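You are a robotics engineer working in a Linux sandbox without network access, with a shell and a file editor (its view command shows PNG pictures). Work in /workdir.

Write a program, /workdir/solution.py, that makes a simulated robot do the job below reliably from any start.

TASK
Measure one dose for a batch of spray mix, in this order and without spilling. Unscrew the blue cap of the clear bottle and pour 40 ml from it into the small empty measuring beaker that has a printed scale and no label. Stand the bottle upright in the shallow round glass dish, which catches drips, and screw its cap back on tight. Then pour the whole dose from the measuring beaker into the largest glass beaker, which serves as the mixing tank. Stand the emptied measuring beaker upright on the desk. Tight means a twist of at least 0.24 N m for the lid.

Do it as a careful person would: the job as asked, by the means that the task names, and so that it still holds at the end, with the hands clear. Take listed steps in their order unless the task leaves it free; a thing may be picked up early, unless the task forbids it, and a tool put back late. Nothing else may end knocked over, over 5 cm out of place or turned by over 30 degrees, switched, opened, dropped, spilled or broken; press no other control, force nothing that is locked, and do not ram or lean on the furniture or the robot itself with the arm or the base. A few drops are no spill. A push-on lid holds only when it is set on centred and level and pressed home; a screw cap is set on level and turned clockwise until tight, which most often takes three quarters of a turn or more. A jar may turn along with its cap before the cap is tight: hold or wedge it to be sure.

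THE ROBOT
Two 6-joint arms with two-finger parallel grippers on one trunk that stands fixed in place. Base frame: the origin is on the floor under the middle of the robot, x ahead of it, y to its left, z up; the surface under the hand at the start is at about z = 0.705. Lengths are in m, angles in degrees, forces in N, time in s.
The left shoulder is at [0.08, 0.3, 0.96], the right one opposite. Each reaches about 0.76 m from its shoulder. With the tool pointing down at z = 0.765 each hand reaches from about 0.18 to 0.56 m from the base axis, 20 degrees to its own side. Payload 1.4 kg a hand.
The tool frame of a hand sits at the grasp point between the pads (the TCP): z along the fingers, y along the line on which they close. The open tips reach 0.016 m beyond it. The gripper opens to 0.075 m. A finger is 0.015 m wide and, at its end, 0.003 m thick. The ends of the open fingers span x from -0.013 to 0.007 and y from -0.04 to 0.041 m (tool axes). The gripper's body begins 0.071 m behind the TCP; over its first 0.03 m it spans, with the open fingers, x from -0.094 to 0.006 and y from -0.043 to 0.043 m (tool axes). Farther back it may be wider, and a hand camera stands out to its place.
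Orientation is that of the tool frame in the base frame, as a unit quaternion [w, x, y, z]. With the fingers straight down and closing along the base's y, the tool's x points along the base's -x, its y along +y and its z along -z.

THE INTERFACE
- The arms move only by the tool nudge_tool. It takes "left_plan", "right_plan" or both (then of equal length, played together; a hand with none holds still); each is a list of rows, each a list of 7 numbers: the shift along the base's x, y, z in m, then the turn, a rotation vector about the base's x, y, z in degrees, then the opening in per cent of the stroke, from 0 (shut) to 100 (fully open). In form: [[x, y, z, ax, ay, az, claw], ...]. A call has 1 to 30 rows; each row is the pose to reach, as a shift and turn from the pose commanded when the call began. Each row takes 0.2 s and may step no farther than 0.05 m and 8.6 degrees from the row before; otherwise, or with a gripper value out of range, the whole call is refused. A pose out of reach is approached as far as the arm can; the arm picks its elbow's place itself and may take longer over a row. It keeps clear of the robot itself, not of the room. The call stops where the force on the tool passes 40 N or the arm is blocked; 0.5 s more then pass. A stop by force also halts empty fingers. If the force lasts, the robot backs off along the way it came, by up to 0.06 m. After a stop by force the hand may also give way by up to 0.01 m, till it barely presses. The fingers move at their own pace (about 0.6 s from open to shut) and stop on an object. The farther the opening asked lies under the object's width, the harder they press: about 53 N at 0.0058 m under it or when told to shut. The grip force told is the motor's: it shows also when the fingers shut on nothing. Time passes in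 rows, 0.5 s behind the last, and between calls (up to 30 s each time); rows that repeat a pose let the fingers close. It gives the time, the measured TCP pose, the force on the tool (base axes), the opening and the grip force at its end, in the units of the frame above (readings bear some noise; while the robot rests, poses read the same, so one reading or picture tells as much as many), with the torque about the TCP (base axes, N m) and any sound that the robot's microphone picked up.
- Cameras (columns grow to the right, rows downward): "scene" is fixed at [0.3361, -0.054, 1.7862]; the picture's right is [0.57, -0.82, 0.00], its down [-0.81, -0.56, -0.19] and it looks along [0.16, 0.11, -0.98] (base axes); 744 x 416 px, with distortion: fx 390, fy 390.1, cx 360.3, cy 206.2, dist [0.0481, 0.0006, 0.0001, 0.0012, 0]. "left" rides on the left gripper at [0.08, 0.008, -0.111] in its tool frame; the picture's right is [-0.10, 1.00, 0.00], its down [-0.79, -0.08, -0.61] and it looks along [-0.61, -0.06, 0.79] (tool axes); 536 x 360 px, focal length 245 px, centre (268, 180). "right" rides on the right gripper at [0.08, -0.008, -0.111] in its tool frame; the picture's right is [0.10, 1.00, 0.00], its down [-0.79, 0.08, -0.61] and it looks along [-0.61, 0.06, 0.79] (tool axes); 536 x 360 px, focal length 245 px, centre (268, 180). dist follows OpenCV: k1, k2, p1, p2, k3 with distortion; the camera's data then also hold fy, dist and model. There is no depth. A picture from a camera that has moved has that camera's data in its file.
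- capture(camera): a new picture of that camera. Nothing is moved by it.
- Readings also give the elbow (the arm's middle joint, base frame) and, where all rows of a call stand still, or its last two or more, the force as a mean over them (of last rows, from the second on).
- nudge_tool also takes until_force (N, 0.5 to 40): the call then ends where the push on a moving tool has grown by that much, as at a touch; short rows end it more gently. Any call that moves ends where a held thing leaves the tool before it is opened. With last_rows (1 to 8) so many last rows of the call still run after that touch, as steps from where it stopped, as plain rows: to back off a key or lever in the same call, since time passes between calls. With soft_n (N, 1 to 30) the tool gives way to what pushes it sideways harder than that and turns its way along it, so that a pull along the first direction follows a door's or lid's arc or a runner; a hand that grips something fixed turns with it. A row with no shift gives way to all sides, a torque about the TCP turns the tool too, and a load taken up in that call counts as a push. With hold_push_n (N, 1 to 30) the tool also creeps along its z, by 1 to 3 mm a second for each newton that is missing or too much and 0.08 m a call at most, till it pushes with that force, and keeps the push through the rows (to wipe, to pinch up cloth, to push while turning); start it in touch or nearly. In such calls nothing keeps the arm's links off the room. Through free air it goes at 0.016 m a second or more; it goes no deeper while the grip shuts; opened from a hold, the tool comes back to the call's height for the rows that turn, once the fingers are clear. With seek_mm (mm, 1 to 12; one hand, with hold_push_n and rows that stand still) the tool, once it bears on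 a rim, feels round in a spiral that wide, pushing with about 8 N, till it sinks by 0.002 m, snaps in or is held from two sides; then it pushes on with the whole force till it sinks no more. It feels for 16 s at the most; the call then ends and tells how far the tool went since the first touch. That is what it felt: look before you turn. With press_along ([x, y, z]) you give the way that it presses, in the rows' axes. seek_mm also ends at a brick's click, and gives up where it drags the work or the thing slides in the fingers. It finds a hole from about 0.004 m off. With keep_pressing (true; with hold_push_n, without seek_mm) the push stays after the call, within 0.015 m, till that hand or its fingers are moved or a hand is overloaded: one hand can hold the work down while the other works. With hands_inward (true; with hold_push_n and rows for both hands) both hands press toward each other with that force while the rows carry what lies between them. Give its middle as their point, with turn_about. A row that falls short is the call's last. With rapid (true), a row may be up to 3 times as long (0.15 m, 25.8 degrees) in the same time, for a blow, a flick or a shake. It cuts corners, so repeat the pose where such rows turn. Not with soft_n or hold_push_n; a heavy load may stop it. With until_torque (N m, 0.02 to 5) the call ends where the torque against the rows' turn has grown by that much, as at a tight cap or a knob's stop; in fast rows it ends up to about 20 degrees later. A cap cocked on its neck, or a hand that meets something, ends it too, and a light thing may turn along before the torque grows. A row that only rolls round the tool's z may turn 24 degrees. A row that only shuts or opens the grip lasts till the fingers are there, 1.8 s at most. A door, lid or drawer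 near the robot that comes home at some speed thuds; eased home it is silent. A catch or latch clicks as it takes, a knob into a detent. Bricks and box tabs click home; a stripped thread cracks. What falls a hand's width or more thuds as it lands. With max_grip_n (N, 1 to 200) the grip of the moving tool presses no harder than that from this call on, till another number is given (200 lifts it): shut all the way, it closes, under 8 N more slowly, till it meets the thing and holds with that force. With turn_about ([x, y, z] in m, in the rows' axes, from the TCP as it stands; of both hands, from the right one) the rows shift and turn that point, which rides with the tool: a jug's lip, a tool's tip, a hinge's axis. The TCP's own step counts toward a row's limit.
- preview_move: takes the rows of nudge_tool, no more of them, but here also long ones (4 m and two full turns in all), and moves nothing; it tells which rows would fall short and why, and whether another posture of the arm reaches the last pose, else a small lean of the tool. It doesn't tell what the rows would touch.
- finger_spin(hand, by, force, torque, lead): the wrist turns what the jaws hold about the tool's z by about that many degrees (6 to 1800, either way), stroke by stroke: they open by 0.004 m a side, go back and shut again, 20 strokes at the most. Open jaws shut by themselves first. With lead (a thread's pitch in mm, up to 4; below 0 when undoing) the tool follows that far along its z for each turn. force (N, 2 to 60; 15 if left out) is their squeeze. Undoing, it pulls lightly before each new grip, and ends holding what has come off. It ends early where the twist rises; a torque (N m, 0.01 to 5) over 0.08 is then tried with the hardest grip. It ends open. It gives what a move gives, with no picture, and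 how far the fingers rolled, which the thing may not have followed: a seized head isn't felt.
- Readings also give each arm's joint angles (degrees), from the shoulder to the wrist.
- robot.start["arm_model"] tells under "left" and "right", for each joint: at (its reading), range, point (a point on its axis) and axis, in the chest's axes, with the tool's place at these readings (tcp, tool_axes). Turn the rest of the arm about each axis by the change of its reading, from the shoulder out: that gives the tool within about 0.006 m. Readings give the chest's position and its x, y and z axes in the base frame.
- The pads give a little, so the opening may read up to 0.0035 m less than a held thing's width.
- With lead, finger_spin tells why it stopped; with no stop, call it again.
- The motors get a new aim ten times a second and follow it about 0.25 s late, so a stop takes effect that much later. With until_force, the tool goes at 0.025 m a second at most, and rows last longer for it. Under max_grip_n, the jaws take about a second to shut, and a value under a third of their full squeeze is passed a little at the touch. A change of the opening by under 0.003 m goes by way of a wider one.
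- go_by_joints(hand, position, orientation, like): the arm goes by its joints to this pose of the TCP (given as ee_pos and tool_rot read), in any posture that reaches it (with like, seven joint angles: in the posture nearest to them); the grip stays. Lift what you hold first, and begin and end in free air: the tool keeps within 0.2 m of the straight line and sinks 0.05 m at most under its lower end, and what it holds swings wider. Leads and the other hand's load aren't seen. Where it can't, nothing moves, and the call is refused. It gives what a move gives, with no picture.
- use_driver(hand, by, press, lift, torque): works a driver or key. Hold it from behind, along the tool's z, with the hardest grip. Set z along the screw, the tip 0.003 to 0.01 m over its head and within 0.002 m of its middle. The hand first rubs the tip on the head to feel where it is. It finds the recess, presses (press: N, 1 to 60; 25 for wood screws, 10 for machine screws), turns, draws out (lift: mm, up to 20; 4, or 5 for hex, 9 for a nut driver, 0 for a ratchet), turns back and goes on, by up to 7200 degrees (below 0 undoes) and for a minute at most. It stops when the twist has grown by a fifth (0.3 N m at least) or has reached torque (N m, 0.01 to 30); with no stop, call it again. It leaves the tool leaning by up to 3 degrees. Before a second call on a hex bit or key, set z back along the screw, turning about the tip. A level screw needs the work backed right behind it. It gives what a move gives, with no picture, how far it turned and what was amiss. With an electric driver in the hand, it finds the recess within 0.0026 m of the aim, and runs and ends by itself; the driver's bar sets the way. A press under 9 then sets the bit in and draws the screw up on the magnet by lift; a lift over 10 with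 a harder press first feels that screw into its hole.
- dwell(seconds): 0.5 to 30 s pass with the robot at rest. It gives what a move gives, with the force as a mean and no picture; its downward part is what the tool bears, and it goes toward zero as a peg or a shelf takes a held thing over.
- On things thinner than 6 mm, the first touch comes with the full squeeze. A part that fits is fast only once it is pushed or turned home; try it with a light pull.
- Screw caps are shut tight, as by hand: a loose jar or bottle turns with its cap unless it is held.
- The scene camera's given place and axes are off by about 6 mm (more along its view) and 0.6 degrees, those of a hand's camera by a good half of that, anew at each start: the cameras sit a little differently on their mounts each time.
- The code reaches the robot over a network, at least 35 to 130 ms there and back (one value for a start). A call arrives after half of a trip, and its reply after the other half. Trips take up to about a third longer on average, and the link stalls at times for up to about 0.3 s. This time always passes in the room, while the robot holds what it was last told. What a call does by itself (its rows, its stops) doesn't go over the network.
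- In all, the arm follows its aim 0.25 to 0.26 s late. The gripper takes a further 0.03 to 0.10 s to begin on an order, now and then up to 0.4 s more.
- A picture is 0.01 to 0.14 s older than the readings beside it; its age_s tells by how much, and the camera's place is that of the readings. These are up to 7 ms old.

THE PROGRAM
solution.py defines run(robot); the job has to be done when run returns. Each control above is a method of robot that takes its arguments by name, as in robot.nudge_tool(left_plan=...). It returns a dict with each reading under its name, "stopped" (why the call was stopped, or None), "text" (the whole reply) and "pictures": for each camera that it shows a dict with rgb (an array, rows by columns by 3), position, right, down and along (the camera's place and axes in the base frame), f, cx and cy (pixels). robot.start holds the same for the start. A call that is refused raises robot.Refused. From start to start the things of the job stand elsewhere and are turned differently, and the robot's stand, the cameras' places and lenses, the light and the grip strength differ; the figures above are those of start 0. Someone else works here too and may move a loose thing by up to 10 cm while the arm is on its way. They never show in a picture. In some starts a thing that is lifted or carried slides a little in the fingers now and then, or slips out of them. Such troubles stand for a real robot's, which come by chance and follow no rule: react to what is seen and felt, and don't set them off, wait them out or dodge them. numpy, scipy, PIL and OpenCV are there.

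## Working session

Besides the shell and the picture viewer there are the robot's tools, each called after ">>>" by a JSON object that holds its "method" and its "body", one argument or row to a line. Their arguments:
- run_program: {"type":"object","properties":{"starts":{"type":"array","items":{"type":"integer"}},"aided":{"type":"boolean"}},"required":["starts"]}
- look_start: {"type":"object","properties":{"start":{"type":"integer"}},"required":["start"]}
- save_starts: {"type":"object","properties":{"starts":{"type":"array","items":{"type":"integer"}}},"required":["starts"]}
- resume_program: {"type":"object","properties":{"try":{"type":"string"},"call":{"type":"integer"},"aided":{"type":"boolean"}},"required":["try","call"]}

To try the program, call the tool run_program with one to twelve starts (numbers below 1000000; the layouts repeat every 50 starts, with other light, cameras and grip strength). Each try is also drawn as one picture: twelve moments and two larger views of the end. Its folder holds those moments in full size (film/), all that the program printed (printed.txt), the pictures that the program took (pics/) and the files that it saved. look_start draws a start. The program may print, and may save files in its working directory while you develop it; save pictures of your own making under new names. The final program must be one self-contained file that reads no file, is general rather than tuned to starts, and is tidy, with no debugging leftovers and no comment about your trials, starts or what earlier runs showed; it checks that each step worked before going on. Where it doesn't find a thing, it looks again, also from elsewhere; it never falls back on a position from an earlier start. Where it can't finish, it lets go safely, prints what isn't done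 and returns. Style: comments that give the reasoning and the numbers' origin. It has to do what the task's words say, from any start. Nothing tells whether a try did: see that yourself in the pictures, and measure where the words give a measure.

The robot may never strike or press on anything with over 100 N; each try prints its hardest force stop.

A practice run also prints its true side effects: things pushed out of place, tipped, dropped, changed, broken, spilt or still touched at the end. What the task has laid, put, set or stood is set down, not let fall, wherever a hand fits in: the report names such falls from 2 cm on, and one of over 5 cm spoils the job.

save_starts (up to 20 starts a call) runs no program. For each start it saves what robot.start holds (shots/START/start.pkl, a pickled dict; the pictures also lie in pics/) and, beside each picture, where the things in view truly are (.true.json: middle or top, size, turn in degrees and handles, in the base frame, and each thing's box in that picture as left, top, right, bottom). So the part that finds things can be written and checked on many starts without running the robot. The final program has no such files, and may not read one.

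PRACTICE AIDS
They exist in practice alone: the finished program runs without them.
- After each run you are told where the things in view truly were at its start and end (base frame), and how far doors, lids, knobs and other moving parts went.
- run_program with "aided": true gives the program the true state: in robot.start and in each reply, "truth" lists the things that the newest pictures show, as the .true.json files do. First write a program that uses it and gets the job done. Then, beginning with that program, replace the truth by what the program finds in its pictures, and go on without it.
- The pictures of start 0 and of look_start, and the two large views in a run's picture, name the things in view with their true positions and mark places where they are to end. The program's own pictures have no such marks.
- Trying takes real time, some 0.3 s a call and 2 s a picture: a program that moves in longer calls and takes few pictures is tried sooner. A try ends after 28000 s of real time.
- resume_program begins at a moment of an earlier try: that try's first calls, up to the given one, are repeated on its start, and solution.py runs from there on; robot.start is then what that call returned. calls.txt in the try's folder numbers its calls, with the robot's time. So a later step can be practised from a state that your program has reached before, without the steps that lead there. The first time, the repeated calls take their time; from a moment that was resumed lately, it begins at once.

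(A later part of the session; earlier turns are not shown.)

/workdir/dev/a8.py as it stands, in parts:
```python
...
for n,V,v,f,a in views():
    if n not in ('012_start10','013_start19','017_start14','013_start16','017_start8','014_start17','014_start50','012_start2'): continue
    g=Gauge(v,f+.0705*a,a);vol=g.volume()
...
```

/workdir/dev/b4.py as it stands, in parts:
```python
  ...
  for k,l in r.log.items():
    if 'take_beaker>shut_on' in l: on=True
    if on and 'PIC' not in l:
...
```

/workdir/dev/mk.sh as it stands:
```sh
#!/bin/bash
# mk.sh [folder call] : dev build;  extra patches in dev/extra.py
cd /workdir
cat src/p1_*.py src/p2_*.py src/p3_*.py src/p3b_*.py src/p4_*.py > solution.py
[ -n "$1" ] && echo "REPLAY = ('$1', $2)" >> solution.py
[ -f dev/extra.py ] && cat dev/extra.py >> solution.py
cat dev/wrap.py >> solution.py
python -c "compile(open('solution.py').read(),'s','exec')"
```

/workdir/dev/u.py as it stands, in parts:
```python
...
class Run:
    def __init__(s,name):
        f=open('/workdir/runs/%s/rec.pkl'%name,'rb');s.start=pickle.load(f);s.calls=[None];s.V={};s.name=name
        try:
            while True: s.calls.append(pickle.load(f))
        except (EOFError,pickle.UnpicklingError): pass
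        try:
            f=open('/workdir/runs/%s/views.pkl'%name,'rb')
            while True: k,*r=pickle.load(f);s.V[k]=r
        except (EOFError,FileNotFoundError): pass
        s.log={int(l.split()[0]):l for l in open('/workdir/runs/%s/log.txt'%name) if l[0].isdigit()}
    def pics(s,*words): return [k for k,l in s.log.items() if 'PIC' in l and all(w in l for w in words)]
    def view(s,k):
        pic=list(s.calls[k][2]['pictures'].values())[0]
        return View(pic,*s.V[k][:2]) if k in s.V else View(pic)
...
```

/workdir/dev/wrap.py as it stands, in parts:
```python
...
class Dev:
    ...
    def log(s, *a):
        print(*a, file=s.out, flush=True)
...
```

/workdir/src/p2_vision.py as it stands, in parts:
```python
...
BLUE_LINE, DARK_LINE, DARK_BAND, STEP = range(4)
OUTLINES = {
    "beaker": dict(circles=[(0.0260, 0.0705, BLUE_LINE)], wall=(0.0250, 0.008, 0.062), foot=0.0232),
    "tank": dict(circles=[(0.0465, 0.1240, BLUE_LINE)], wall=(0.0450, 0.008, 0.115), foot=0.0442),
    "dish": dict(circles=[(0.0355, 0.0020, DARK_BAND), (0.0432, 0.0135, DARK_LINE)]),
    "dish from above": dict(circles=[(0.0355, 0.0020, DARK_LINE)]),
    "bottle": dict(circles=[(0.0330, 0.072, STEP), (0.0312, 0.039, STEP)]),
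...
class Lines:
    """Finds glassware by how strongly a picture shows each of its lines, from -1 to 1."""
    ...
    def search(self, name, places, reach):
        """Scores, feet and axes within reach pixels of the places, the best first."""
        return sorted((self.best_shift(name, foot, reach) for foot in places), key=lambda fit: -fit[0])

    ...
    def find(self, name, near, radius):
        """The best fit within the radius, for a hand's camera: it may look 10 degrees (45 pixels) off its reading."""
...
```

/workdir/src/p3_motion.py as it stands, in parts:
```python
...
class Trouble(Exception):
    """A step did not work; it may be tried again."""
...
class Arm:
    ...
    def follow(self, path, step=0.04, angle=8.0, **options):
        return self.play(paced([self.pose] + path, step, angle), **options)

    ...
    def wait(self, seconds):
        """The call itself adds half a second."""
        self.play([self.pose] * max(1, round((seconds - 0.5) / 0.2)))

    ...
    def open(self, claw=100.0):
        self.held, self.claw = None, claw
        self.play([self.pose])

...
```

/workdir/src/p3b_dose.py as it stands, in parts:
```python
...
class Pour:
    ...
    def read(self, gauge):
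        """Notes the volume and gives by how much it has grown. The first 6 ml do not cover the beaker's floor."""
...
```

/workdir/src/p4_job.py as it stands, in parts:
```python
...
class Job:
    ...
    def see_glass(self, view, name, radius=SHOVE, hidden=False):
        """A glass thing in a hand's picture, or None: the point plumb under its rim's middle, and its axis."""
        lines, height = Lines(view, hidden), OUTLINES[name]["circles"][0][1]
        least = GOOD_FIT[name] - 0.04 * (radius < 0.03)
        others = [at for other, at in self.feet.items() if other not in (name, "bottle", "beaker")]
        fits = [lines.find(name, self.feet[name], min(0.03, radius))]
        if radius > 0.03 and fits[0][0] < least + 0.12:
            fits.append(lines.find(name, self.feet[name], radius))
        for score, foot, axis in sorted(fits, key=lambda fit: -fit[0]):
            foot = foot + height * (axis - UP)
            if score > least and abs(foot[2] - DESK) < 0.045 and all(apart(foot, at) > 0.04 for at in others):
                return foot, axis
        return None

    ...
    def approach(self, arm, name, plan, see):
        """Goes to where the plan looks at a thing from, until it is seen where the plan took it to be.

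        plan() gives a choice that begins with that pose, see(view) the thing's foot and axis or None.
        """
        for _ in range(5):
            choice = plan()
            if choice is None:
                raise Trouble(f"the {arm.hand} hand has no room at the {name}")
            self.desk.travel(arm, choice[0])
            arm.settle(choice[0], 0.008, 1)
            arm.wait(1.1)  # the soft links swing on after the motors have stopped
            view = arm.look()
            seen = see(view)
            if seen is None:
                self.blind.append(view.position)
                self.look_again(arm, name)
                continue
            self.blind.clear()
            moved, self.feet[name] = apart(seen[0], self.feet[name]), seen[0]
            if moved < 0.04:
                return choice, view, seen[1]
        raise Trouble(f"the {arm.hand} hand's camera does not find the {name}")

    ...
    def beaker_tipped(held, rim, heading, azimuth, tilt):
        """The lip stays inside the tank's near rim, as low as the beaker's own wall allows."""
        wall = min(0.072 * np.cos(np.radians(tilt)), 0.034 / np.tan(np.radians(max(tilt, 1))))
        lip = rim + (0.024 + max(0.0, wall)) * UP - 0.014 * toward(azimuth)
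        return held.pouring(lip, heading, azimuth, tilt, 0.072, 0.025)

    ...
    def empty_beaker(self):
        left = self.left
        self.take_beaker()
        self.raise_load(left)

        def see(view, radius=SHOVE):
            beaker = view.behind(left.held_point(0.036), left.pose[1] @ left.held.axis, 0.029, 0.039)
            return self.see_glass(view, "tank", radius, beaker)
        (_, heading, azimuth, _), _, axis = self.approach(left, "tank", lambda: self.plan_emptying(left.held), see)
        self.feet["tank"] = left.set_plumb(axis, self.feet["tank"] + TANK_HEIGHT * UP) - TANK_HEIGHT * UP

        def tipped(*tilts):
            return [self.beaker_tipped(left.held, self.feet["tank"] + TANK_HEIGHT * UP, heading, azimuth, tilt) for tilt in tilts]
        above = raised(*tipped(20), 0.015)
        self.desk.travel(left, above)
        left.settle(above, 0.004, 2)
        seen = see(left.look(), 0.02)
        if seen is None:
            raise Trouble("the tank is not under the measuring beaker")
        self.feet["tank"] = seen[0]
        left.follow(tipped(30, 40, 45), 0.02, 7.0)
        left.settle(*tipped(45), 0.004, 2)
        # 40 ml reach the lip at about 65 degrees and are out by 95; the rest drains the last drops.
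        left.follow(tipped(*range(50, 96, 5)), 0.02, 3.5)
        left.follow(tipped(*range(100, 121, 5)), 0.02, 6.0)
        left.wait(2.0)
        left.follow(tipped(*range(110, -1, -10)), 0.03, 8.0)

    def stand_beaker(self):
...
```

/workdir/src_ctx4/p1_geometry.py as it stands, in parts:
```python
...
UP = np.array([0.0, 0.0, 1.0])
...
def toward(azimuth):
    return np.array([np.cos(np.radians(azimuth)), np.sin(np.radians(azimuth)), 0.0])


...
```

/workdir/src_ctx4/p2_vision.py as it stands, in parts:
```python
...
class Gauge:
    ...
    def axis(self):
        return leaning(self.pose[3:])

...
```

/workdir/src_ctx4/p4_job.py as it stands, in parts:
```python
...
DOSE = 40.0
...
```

View /workdir/pics/z.png

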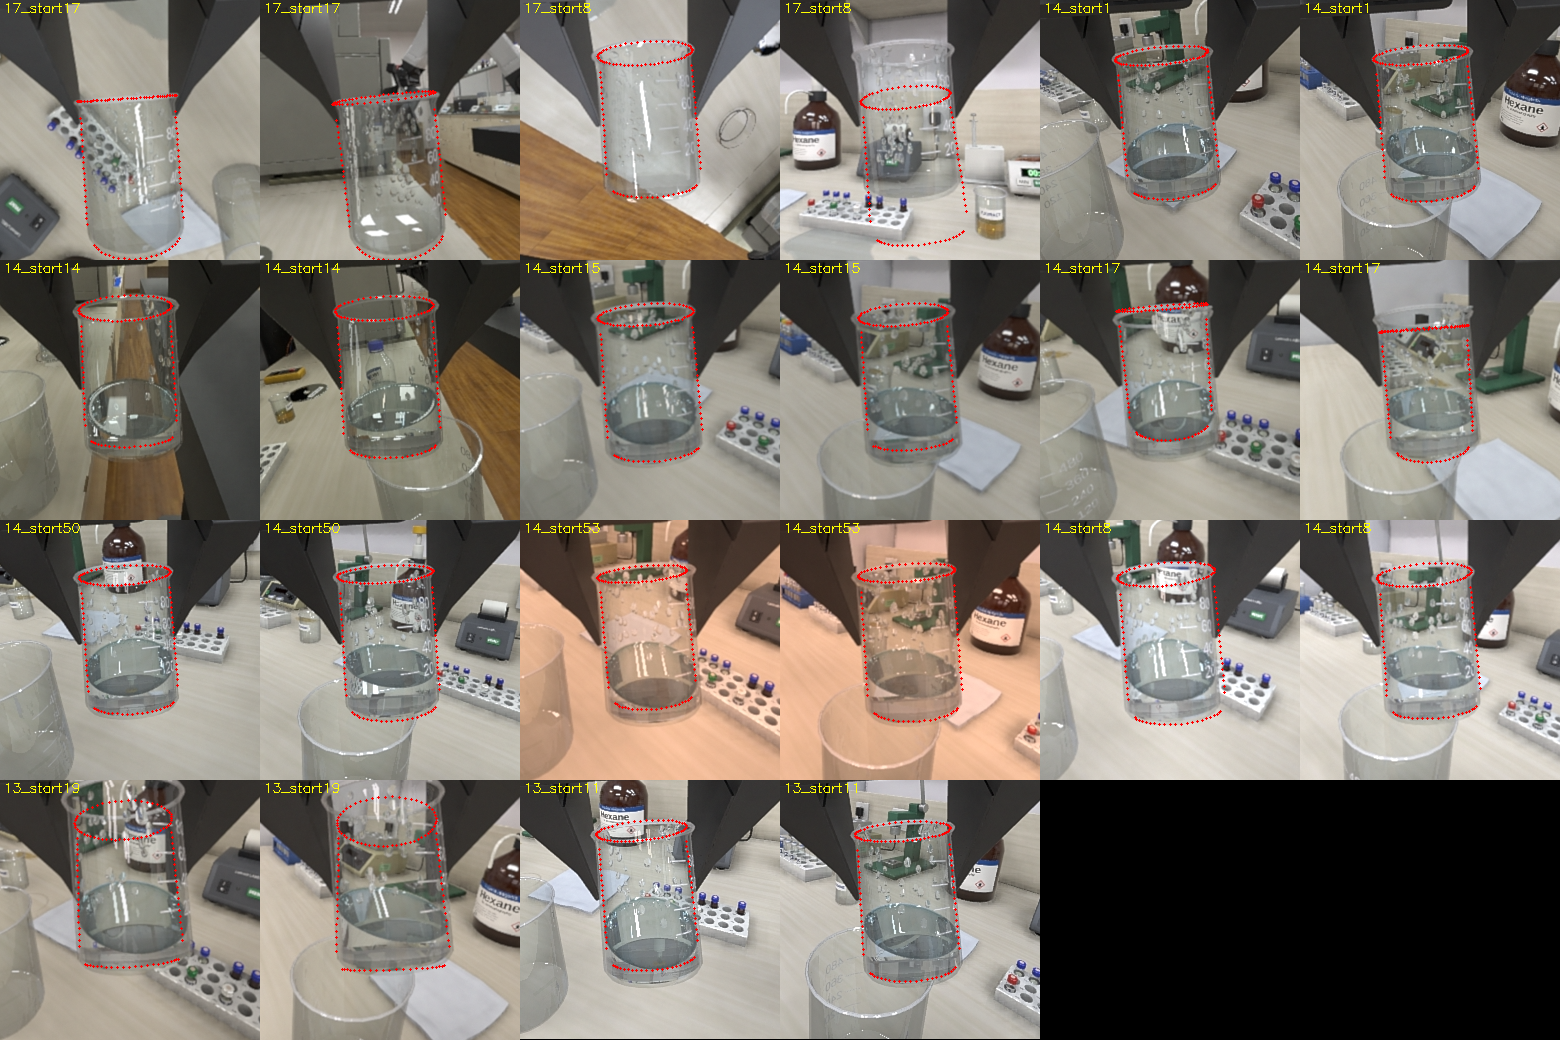

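```bash
cd /workdir/dev; grep -A1 -E "take_beaker" ../runs/013_start19/log.txt | cut -c1-150 | head -14; cat > b6.py <<'EOF'
from u import *
import os,re
from multiprocessing import Pool
OUTLINES['dose']=dict(OUTLINES['beaker'],circles=OUTLINES['beaker']['circles']+[(0.0234,0.0228,STEP)])
def one(n):
    r=Run(n);L=open('/workdir/runs/%s/log.txt'%n).read();out=n
    for k in r.pics('take_beaker')[:2]:
        m=re.search(r'\n%d t.*\n    find beaker near(\S+) r(\S+) -> ([\d.]+) (\S+) axis(\S+)'%k,L)
        v=r.view(k);near=np.array(eval(m[1]))/1e3;li=Lines(v)
        rad=min(.03,float(m[2])+.005)
        A=li.find('beaker',near,rad);B=li.find('dose',near,rad)
        out+=' | %.2f %.2f d%s move%s ax%s'%(A[0],B[0],((A[1]+.046*A[2]-B[1]-.046*B[2])*1e3).round(),((B[1]+.0705*(B[2]-UP)-near)*1e3).round() if rad<.025 else '',(B[2][:2]*57).round() if rad<.025 else ((A[2]-B[2])[:2]*57).round())
    return out
names=sorted(n for n in os.listdir('/workdir/runs') if n[:3] in ('012','013','014','017') and n!='012_start1')
with Pool(2) as p:
    for o in p.map(one,names): print(o.replace('.]',']').replace('. ',' '))
EOF
python b6.py
```

```text
249 t279 empty_beaker>take_beaker>approach>travel L13 d(219,-382,-122) r(-2,-58,-68) c100 ->(405,26,814) F(-2,1,3) M(8,12,4) o75.0 
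250 t280 empty_beaker>take_beaker>approach>wait L3 d(0,0,0) r(0,0,0) c100 ->(405,26,814) F(-2,2,2) M(4,8,-2) o75.0 
251 t280 empty_beaker>take_beaker>approach PIC left
    find beaker near(454,-12,705) r0.03 -> 0.55 (444.5,-10.8,696.4) axis(2,-1)
252 t283 empty_beaker>take_beaker>settle L6 d(35,-31,-39) r(1,1,-0) c100 ->(443,-10,774) F(-4,2,2) M(0,-4,0) o75.0 
253 t284 empty_beaker>take_beaker>settle L1 d(-3,5,1) r(0,1,0) c100 ->(441,-7,770) F(2,-2,-3) M(1,-10,5) o75.0 
254 t284 empty_beaker>take_beaker PIC left
    find beaker near(449,-12,699) r0.01 -> 0.35 (465.5,-24.3,686.7) axis(3,-2)
255 t286 empty_beaker>take_beaker>settle L6 d(31,-22,-38) r(-0,-0,0) c100 ->(469,-27,738) F(-5,3,4) M(3,-3,3) o75.0 
256 t287 empty_beaker>take_beaker>settle L1 d(2,-2,-5) r(-0,-0,0) c100 ->(470,-28,731) F(-3,1,2) M(10,2,0) o75.0 
257 t288 empty_beaker>take_beaker>settle L1 d(2,-1,2) r(-0,-0,0) c100 ->(472,-30,733) F(-2,2,2) M(0,3,-2) o75.0 
258 t290 empty_beaker>take_beaker>shut_on L1 d(0,0,0) r(0,0,0) c0 ->(474,-30,734) F(1,-1,-0) M(2,-1,-1) o50.6 max_grip_n=30 |b(451,-18,741) t0 y-90
259 t291 empty_beaker>lift>settle L4 d(0,0,35) r(0,0,0) c0 ->(471,-28,755) F(4,-2,-5) M(-9,-13,-5) o50.6  |b(449,-16,762) t1 y-90
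012_start10 | 0.53 0.55 d[ 1 -1 -0] move ax[-0 -0] | 0.40 0.42 d[-1  1  2] move[-2 -2 -1] ax[-1  1]
012_start18 | 0.53 0.54 d[ 1 -1 -0] move ax[-0 -0] | 0.38 0.43 d[ 0 -0  0] move[ 0 -2 -2] ax[-0 -0]
012_start2 | 0.48 0.52 d[ 0  0 -0] move ax[0 0] | 0.48 0.49 d[ 3  3 -0] move[ 1  4 -1] ax[0 1]
012_start4 | 0.59 0.57 d[ 1 -1 -0] move ax[-0  0] | 0.39 0.43 d[ 0 -0  0] move[ 1 -1 -2] ax[-1 -1]
012_start5 | 0.64 0.64 d[ 1 -1 -0] move ax[0 0] | 0.54 0.57 d[-0 -0 -0] move[ 2 -0 -1] ax[-0 -0]
012_start6 | 0.56 0.54 d[-1  1 -0] move ax[ 1 -1] | 0.51 0.44 d[ 3 -4 -3] move[-1  1  1] ax[1 1]
012_start9 | 0.52 0.56 d[-0  0  0] move ax[0 0] | 0.47 0.51 d[ 1  0 -0] move[ 3  1 -2] ax[0 0]
013_start1 | 0.52 0.53 d[ 0 -0 -0] move ax[ 0 -0] | 0.40 0.45 d[ 1 -0 -0] move[-0 -0  2] ax[1 0]
013_start11 | 0.61 0.59 d[ 1 -1 -0] move ax[-0  0] | 0.44 0.46 d[ 0 -1  0] move[ 2 -2 -1] ax[-0 -1]
013_start13 | 0.51 0.53 d[ 1 -1 -0] move ax[ 0 -0] | 0.44 0.43 d[ 0 -0  0] move[ 2  1 -0] ax[2 1]
013_start14 | 0.47 0.45 d[-0 -3 -1] move ax[-1 -2] | 0.49 0.40 d[-1 -5  0] move[-0  1  2] ax[-0  2]
013_start16 | 0.52 0.52 d[ 1 -1  0] move ax[-0 -0] | 0.48 0.46 d[ 1 -1 -0] move[ 1 -1 -0] ax[ 0 -0]
013_start19 | 0.55 0.55 d[ 1 -1 -0] move ax[-0  0] | 0.36 0.38 d[-16  19 -18] move[ 2  1 -1] ax[0 1]
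013_start7 | 0.56 0.57 d[ 0 -1 -0] move ax[ 0 -0] | 0.41 0.46 d[ 0 -1 -0] move[ 0 -0 -0] ax[0 0]
013_start8 | 0.47 0.49 d[ 1 -1 -1] move ax[ 0 -0] | 0.44 0.47 d[-0 -0 -0] move[-1 -3  0] ax[-0 -0]
014_start1 | 0.50 0.52 d[ 6 -7 -0] move ax[-0 -0] | 0.40 0.43 d[ 5 -5 -0] move[-5  7  4] ax[1 0]
014_start14 | 0.39 0.42 d[-0 -2 -1] move ax[-0 -1] | 0.42 0.37 d[-3 -8 -1] move[-2 -2  1] ax[-1 -2]
014_start15 | 0.44 0.49 d[ 1 -1 -0] move ax[ 0 -1] | 0.39 0.43 d[ 0 -0  1] move[-0  0 -0] ax[-0  1]
014_start16 | 0.52 0.53 d[ 0 -0 -0] move ax[ 0 -0] | 0.48 0.50 d[ 0 -0 -0] move[ 2  1 -1] ax[ 0 -0]
014_start17 | 0.38 0.44 d[ 0 -1 -0] move ax[-0 -0] | 0.37 0.42 d[ 0 -0 -0] move[-0 -1  1] ax[0 0]
014_start50 | 0.46 0.48 d[-0  0 -0] move ax[ 0 -0] | 0.51 0.47 d[-2  2 -0] move[ 3 -3 -1] ax[-1 -2]
014_start53 | 0.53 0.51 d[ 3 -2 -0] move ax[-0  1] | 0.46 0.43 d[-0  0  0] move[ 5 -2 -1] ax[ 2 -4]
014_start8 | 0.46 0.45 d[ 1 -1 -1] move ax[ 1 -0] | 0.46 0.45 d[-0  0 -0] move[-1 -1  1] ax[-0  1]
017_start1 | 0.50 0.55 d[ 5 -6 -0] move ax[-1  0] | 0.39 0.43 d[ 1 -1 -0] move[-1  0  2] ax[0 0]
017_start14 | 0.51 0.54 d[ 5 -6 -0] move ax[-1 -0] | 0.40 0.43 d[ 0 -1  0] move[-7  5  2] ax[-0 -0]
017_start17 | 0.53 0.53 d[ 1 -1  0] move ax[-0  0] | 0.44 0.44 d[ 1 -1 -0] move[-0  0  1] ax[0 0]
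017_start8 | 0.48 0.46 d[ 0 -0 -1] move ax[1 0] | 0.44 0.41 d[-3  2 -0] move[ 3 -5  0] ax[-1 -0]
```

```bash
cd /workdir; python - <<'EOF'
p='src/p2_vision.py';s=open(p).read()
s=s.replace('''    "tank": dict(circles=[(0.0465''','''    "beaker with dose": dict(circles=[(0.0260, 0.0705, BLUE_LINE), (0.0234, 0.0235, STEP)], wall=(0.0250, 0.008, 0.062), foot=0.0232),
    "tank": dict(circles=[(0.0465''')
open(p,'w').write(s)
p='src/p4_job.py';s=open(p).read()
s=s.replace('''        fits = [lines.find(name, self.feet[name], min(0.03, radius))]
        if radius > 0.03 and fits[0][0] < least + 0.12:
            fits.append(lines.find(name, self.feet[name], radius))
''','''        shape = "beaker with dose" if name == "beaker" and self.dose > DOSE - 4 else name
        fits = [lines.find(shape, self.feet[name], min(0.03, radius))]
        if radius > 0.03 and fits[0][0] < least + 0.12:
            fits.append(lines.find(shape, self.feet[name], radius))
''')
s=s.replace('''        """The lip stays inside the tank's near rim, as low as the beaker's own wall allows."""
        wall = min(0.072 * np.cos(np.radians(tilt)), 0.034 / np.tan(np.radians(max(tilt, 1))))
        lip = rim + (0.024 + max(0.0, wall)) * UP - 0.014 * toward(azimuth)
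''','''        """The lip is as low as the beaker's own wall allows, and so far in that it is still over the tank if the
        beaker slides through the fingers till its flare stops it, which is 22 mm."""
        wall = min(0.072 * np.cos(np.radians(tilt)), 0.040 / np.tan(np.radians(max(tilt, 1))))
        lip = rim + (0.024 + max(0.0, wall)) * UP - 0.008 * toward(azimuth)
''')
s=s.replace('''        if seen is None:
            raise Trouble("the measuring beaker is not before the left hand")''','''        if seen is None or np.linalg.norm(seen[0] - self.feet["beaker"]) > 0.016:
            raise Trouble("the measuring beaker is not before the left hand")''')
s=s.replace('''        left.wait(2.0)
        left.follow(tipped(*range(110, -1, -10)), 0.03, 8.0)''','''        left.wait(2.0)
        self.dose = 0.0
        left.follow(tipped(*range(110, -1, -10)), 0.03, 8.0)''')
open(p,'w').write(s)
EOF
rm dev/extra.py; grep -n "crisp\|faintness" dev/mock.py dev/wrap.py; python dev/mock.py 2>&1 | tail -22 | cut -c1-200; dev/mk.sh
```

```text
dev/mock.py:61:    crisp=True
0 Traceback (most recent call last):   File "/workdir/dev/mock.py", line 87, in one     try: run(M)          ~~~^^^   File "p4_job", line 809, in run   File "p4_job", line 784, in attempt   File "p4_j
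1 Traceback (most recent call last):   File "/workdir/dev/mock.py", line 87, in one     try: run(M)          ~~~^^^   File "p4_job", line 809, in run   File "p4_job", line 784, in attempt   File "p4_j
2 Traceback (most recent call last):   File "/workdir/dev/mock.py", line 87, in one     try: run(M)          ~~~^^^   File "p4_job", line 809, in run   File "p4_job", line 784, in attempt   File "p4_j
3 Traceback (most recent call last):   File "/workdir/dev/mock.py", line 87, in one     try: run(M)          ~~~^^^   File "p4_job", line 809, in run   File "p4_job", line 784, in attempt   File "p4_j
4 Traceback (most recent call last):   File "/workdir/dev/mock.py", line 87, in one     try: run(M)          ~~~^^^   File "p4_job", line 809, in run   File "p4_job", line 784, in attempt   File "p4_j
5 Traceback (most recent call last):   File "/workdir/dev/mock.py", line 87, in one     try: run(M)          ~~~^^^   File "p4_job", line 809, in run   File "p4_job", line 784, in attempt   File "p4_j
6 Traceback (most recent call last):   File "/workdir/dev/mock.py", line 87, in one     try: run(M)          ~~~^^^   File "p4_job", line 809, in run   File "p4_job", line 784, in attempt   File "p4_j
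7 Traceback (most recent call last):   File "/workdir/dev/mock.py", line 87, in one     try: run(M)          ~~~^^^   File "p4_job", line 809, in run   File "p4_job", line 784, in attempt   File "p4_j
8 Traceback (most recent call last):   File "/workdir/dev/mock.py", line 87, in one     try: run(M)          ~~~^^^   File "p4_job", line 809, in run   File "p4_job", line 784, in attempt   File "p4_j
9 Traceback (most recent call last):   File "/workdir/dev/mock.py", line 87, in one     try: run(M)          ~~~^^^   File "p4_job", line 809, in run   File "p4_job", line 784, in attempt   File "p4_j
10 Traceback (most recent call last):   File "/workdir/dev/mock.py", line 87, in one     try: run(M)          ~~~^^^   File "p4_job", line 809, in run   File "p4_job", line 784, in attempt   File "p4_
11 Traceback (most recent call last):   File "/workdir/dev/mock.py", line 87, in one     try: run(M)          ~~~^^^   File "p4_job", line 809, in run   File "p4_job", line 784, in attempt   File "p4_
12 Traceback (most recent call last):   File "/workdir/dev/mock.py", line 87, in one     try: run(M)          ~~~^^^   File "p4_job", line 809, in run   File "p4_job", line 784, in attempt   File "p4_
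13 Traceback (most recent call last):   File "/workdir/dev/mock.py", line 87, in one     try: run(M)          ~~~^^^   File "p4_job", line 809, in run   File "p4_job", line 784, in attempt   File "p4_
14 Traceback (most recent call last):   File "/workdir/dev/mock.py", line 87, in one     try: run(M)          ~~~^^^   File "p4_job", line 809, in run   File "p4_job", line 784, in attempt   File "p4_
15 Traceback (most recent call last):   File "/workdir/dev/mock.py", line 87, in one     try: run(M)          ~~~^^^   File "p4_job", line 809, in run   File "p4_job", line 784, in attempt   File "p4_
16 Traceback (most recent call last):   File "/workdir/dev/mock.py", line 87, in one     try: run(M)          ~~~^^^   File "p4_job", line 809, in run   File "p4_job", line 784, in attempt   File "p4_
17 Traceback (most recent call last):   File "/workdir/dev/mock.py", line 87, in one     try: run(M)          ~~~^^^   File "p4_job", line 809, in run   File "p4_job", line 784, in attempt   File "p4_
18 Traceback (most recent call last):   File "/workdir/dev/mock.py", line 87, in one     try: run(M)          ~~~^^^   File "p4_job", line 809, in run   File "p4_job", line 784, in attempt   File "p4_
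19 Traceback (most recent call last):   File "/workdir/dev/mock.py", line 87, in one     try: run(M)          ~~~^^^   File "p4_job", line 809, in run   File "p4_job", line 784, in attempt   File "p4_
```

```bash
cd /workdir; sed -i 's/    crisp=True/    faintness=0.1/' dev/mock.py; python dev/mock.py 2>&1 | tail -22 | cut -c1-160; dev/mk.sh
```

```text
0 39.9 ml. Traceback (most recent call last):   File "/workdir/dev/mock.py", line 87, in one     try: run(M)          ~~~^^^   File "p4_job", line 809, in run  
1 39.9 ml. Traceback (most recent call last):   File "/workdir/dev/mock.py", line 87, in one     try: run(M)          ~~~^^^   File "p4_job", line 809, in run  
2 39.9 ml. Traceback (most recent call last):   File "/workdir/dev/mock.py", line 87, in one     try: run(M)          ~~~^^^   File "p4_job", line 809, in run  
3 39.9 ml. Traceback (most recent call last):   File "/workdir/dev/mock.py", line 87, in one     try: run(M)          ~~~^^^   File "p4_job", line 809, in run  
4 39.9 ml. Traceback (most recent call last):   File "/workdir/dev/mock.py", line 87, in one     try: run(M)          ~~~^^^   File "p4_job", line 809, in run  
5 39.9 ml. Traceback (most recent call last):   File "/workdir/dev/mock.py", line 87, in one     try: run(M)          ~~~^^^   File "p4_job", line 809, in run  
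6 39.9 ml. Traceback (most recent call last):   File "/workdir/dev/mock.py", line 87, in one     try: run(M)          ~~~^^^   File "p4_job", line 809, in run  
7 39.9 ml. Traceback (most recent call last):   File "/workdir/dev/mock.py", line 87, in one     try: run(M)          ~~~^^^   File "p4_job", line 809, in run  
8 39.9 ml. Traceback (most recent call last):   File "/workdir/dev/mock.py", line 87, in one     try: run(M)          ~~~^^^   File "p4_job", line 809, in run  
9 39.9 ml. Traceback (most recent call last):   File "/workdir/dev/mock.py", line 87, in one     try: run(M)          ~~~^^^   File "p4_job", line 809, in run  
10 39.9 ml. Traceback (most recent call last):   File "/workdir/dev/mock.py", line 87, in one     try: run(M)          ~~~^^^   File "p4_job", line 809, in run 
11 39.9 ml. Traceback (most recent call last):   File "/workdir/dev/mock.py", line 87, in one     try: run(M)          ~~~^^^   File "p4_job", line 809, in run 
12 39.9 ml. Traceback (most recent call last):   File "/workdir/dev/mock.py", line 87, in one     try: run(M)          ~~~^^^   File "p4_job", line 809, in run 
13 39.9 ml. Traceback (most recent call last):   File "/workdir/dev/mock.py", line 87, in one     try: run(M)          ~~~^^^   File "p4_job", line 809, in run 
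14 39.9 ml. Traceback (most recent call last):   File "/workdir/dev/mock.py", line 87, in one     try: run(M)          ~~~^^^   File "p4_job", line 809, in run 
15 39.9 ml. Traceback (most recent call last):   File "/workdir/dev/mock.py", line 87, in one     try: run(M)          ~~~^^^   File "p4_job", line 809, in run 
16 39.9 ml. Traceback (most recent call last):   File "/workdir/dev/mock.py", line 87, in one     try: run(M)          ~~~^^^   File "p4_job", line 809, in run 
17 39.9 ml. Traceback (most recent call last):   File "/workdir/dev/mock.py", line 87, in one     try: run(M)          ~~~^^^   File "p4_job", line 809, in run 
18 39.9 ml. Traceback (most recent call last):   File "/workdir/dev/mock.py", line 87, in one     try: run(M)          ~~~^^^   File "p4_job", line 809, in run 
19 39.9 ml. Traceback (most recent call last):   File "/workdir/dev/mock.py", line 87, in one     try: run(M)          ~~~^^^   File "p4_job", line 809, in run 
```

```bash
cd /workdir; sed -n 30,100p dev/mock.py | cut -c1-220
```

```text
                assert strides(prev,pose,.05,8.6)<=1,('row too long',r)
                q=joints_for(h,*pose);sp=-99 if q is None else np.min([q-JOINT_LOW,JOINT_HIGH-q]);s.minspare=min(s.minspare,sp)
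                if h=='left' and s.hold[h] and s.hold[h][0]=='cap' and not s.capfree:
                    s.twist+=rotvec(pose[1]@prev[1].T)[2]
                    if s.twist<0 and 'until_torque' in kw: s.twist=0;stop='torque';pose=prev;break
                prev=pose;s.t+=.2
            s.cmd[h]=prev;p,R=prev;p=p.copy()
            if h=='left' and s.capfree and s.job.in_dish and (s.ring()+CAP_LOOSE*UP-p-R@s.hold[h][1])[2]>0: p=p+(s.ring()+CAP_LOOSE*UP-p-R@s.hold[h][1]);s.cmd[h]=(p,R);s.capfree=False
            elif s.hold[h] and s.hold[h][0]=='cap' and s.twist>290 and rows[-1][2]>.02: s.capfree=True
            if s.hold[h] and s.hold[h][0]!='cap':
                f=p+R@s.hold[h][1];fl=DESK+(.004 if apart(f,s.T['dish'])<.012 or s.job.in_dish and s.hold[h][0]=='bottle' else 0);p[2]+=max(0,fl-f[2]);s.T[s.hold[h][0]]=p+R@s.hold[h][1]
                if s.job.in_dish and h=='right': s.T['dish']=on_desk(f)
            s.at[h]=(p,R);c=rows[-1][6]
            if c>0: s.hold[h]=None;s.op[h]=.075*c/100
            elif not s.hold[h]:
                s.t+=.8
                n='bottle' if h=='right' else 'cap' if apart(p,s.T['bottle'])<.02 else 'beaker'
                s.op[h]=WIDTHS[n]-.002;s.hold[h]=(n,(s.T.get(n,s.ring()+CAP_LOOSE*UP)-p)@R,UP@R)
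            if h=='right' and s.hold[h]: D=max(1e-6,8*(angle_between(R@s.hold[h][2],UP)-86.5)-s.vol);s.vol+=D-(D**-.5+.12)**-2
        s.t+=.5
        return s.reply(stop)
M=None
class FV:
    def __init__(s,pic,position=None,axes=None): s.position=position
    def behind(s,*a): return False
class FL:
    def __init__(s,v,h=None): pass
    def bottle_axis(s,n): return UP
    def find(s,name,near,r): return (.6 if apart(near,M.T[name])<r+.01 else 0),M.T[name].copy(),UP
    def refine(s,name,f,a): return (.6 if apart(f,M.T[name])<.01 else 0),M.T[name].copy(),UP
class FG(Gauge):
    faintness=0.1
    def __init__(s,v,rim,axis): s.rim,s.axis=rim,axis
    def volume(s): return M.vol if M.vol>8 and not M.job.beaker_home else None
View,Lines,Gauge=FV,FL,FG
camera_place=lambda h,p: CAMERA_PLACE[h]
fit_cap=lambda v,near,r,shape,axis=UP: M.ring()+CAP_TIGHT*UP
fit_ring=lambda v,near,r,axis=UP,cap=None: (M.ring(),axis)
cap_from_side=lambda v,near,r,ax=UP: M.at['left'][0]+M.at['left'][1]@M.hold['left'][1] if M.hold['left'] else M.ring()+CAP_LOOSE*UP
def survey(self):
    for arm in (self.left,self.right): arm.follow([self.aside(arm)])
    self.feet.update({k:v.copy() for k,v in M.T0.items()});places=np.array(list(self.feet.values()))
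    self.desk.back=max(M.T0['beaker'][0]+.15,places[:,0].max()+.075);self.desk.wall=min(Desk.WALL_Y,places[:,1].min()-.28);self.desk.front=M.T0['beaker'][0]-.15
Job.survey=survey
def ffa(self,view,name,near=None): self.feet[name]=M.T[name].copy()
Job.find_from_above=ffa;Job.sightings=lambda *a: []
_init=Job.__init__
def init(self,r): _init(self,r);r.job=self
Job.__init__=init
_roomiest=roomiest;LOG=[]
def roomiest(options,room,**kw):
    t=time.time();o=_roomiest(options,room,**kw);who=sys._getframe(1).f_code.co_qualname.replace('Job.','').replace('.<locals>','').replace('Desk.','')
    LOG.append((who,None if o is None else room(o),time.time()-t,o));return o
def one(T0,T=None,verbose=False):
    global M
    M=Mock(T or T0);M.T0=T0;LOG.clear();import io,contextlib;out=io.StringIO();t=time.time()
    with contextlib.redirect_stdout(out):
        try: run(M)
        except Exception: print(traceback.format_exc()[-700:])
    worst={}
    for w,r,dt,o in LOG:
        if r is not None and not w.endswith('.room'): worst[w]=min(worst.get(w,1),r)
    st=M.job.station
    txt=out.getvalue().replace('The job is done.','').replace('The measuring beaker holds ','').replace('\n',' ')
    dv=[o for w,r,dt,o in LOG if w=='stand_in_dish.plan' and o is not None and not np.isscalar(o)]
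    if dv: txt+=' dv%.2f'%apart(dv[0][0],T0['dish'])
    return txt,'t%.0f c%d p%d cpu%.0f spare%.0f'%(M.t,M.calls,M.pics,time.time()-t,M.minspare)+(' W(%.2f,%.2f) drag%.2f'%(*st[0][:2],apart(st[0],T0['dish'])) if st else '')+' '+' '.join('%s:%.0f'%(w,r*1000) for w,r in wo
def layout(s): return {k:on_desk(LAY[s][n]['centre']) for k,n in N.items()}
if __name__=='__main__':
    for s in map(int,sys.argv[1:]) if sys.argv[1:] else range(20): print(s,*one(layout(s)),flush=True)
```

```bash
cd /workdir; sed -i "s/    def find(s,name,near,r): return/    def find(s,name,near,r): name=name.split()[0]; return/" dev/mock.py; python dev/mock.py 2>&1 | tail -22 | cut -c1-230; dev/mk.sh
```

```text
0 39.9 ml.   dv0.17 t272 c181 p59 cpu2 spare15 W(0.43,-0.11) drag0.12 plan_station:18 plan_emptying:18
1 39.9 ml.   dv0.17 t284 c183 p59 cpu2 spare15 W(0.32,-0.16) drag0.24 plan_emptying:18
2 39.9 ml.   dv0.17 t268 c176 p58 cpu3 spare8 W(0.40,-0.16) drag0.12 take_beaker.plan:13 plan_emptying:18
3 39.9 ml.   dv0.17 t284 c185 p59 cpu2 spare8 W(0.40,-0.16) drag0.23 plan_station:19 plan_emptying:18
4 39.9 ml.   dv0.17 t273 c178 p58 cpu2 spare13 W(0.40,-0.14) drag0.18 take_bottle.plan:18 plan_emptying:18
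5 39.9 ml.   dv0.17 t276 c178 p58 cpu2 spare5 W(0.42,-0.14) drag0.21 plan_station:20 plan_emptying:18
6 39.9 ml.   dv0.17 t277 c178 p58 cpu2 spare18 W(0.40,-0.16) drag0.20 plan_emptying:18
7 39.9 ml.   dv0.17 t278 c181 p59 cpu2 spare7 W(0.38,-0.16) drag0.17 plan_station:17 plan_emptying:18
8 39.9 ml.   dv0.17 t275 c178 p58 cpu4 spare7 W(0.40,-0.16) drag0.17 plan_emptying:18
9 39.9 ml.   dv0.17 t277 c181 p59 cpu2 spare5 W(0.42,-0.16) drag0.20 plan_station:15 plan_pour:15 take_beaker.plan:18 plan_emptying:18
10 39.9 ml.   dv0.17 t272 c179 p59 cpu2 spare10 W(0.44,-0.12) drag0.13 plan_station:19 plan_emptying:18
11 39.9 ml.   dv0.17 t276 c178 p58 cpu2 spare15 W(0.40,-0.16) drag0.18 plan_emptying:18
12 39.9 ml.   dv0.17 t272 c176 p58 cpu1 spare5 W(0.42,-0.10) drag0.13 plan_emptying:18
13 39.9 ml.   dv0.17 t273 c176 p58 cpu2 spare8 W(0.40,-0.14) drag0.12 plan_emptying:18
14 39.9 ml.   dv0.17 t276 c181 p59 cpu2 spare19 W(0.32,-0.16) drag0.07 plan_station:13 plan_emptying:18
15 39.9 ml.   dv0.17 t275 c178 p58 cpu2 spare15 W(0.38,-0.14) drag0.16 plan_emptying:18
16 39.9 ml.   dv0.17 t270 c178 p58 cpu2 spare3 W(0.42,-0.14) drag0.14 plan_station:20 plan_pour:11 plan_emptying:7
17 39.9 ml.   dv0.17 t271 c181 p59 cpu2 spare6 W(0.42,-0.10) drag0.09 plan_station:19 plan_emptying:18
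18 39.9 ml.   dv0.17 t285 c182 p58 cpu2 spare15 W(0.40,-0.16) drag0.28 plan_emptying:18
19 39.9 ml.   dv0.17 t280 c180 p58 cpu2 spare12 W(0.40,-0.16) drag0.24 plan_emptying:18
```

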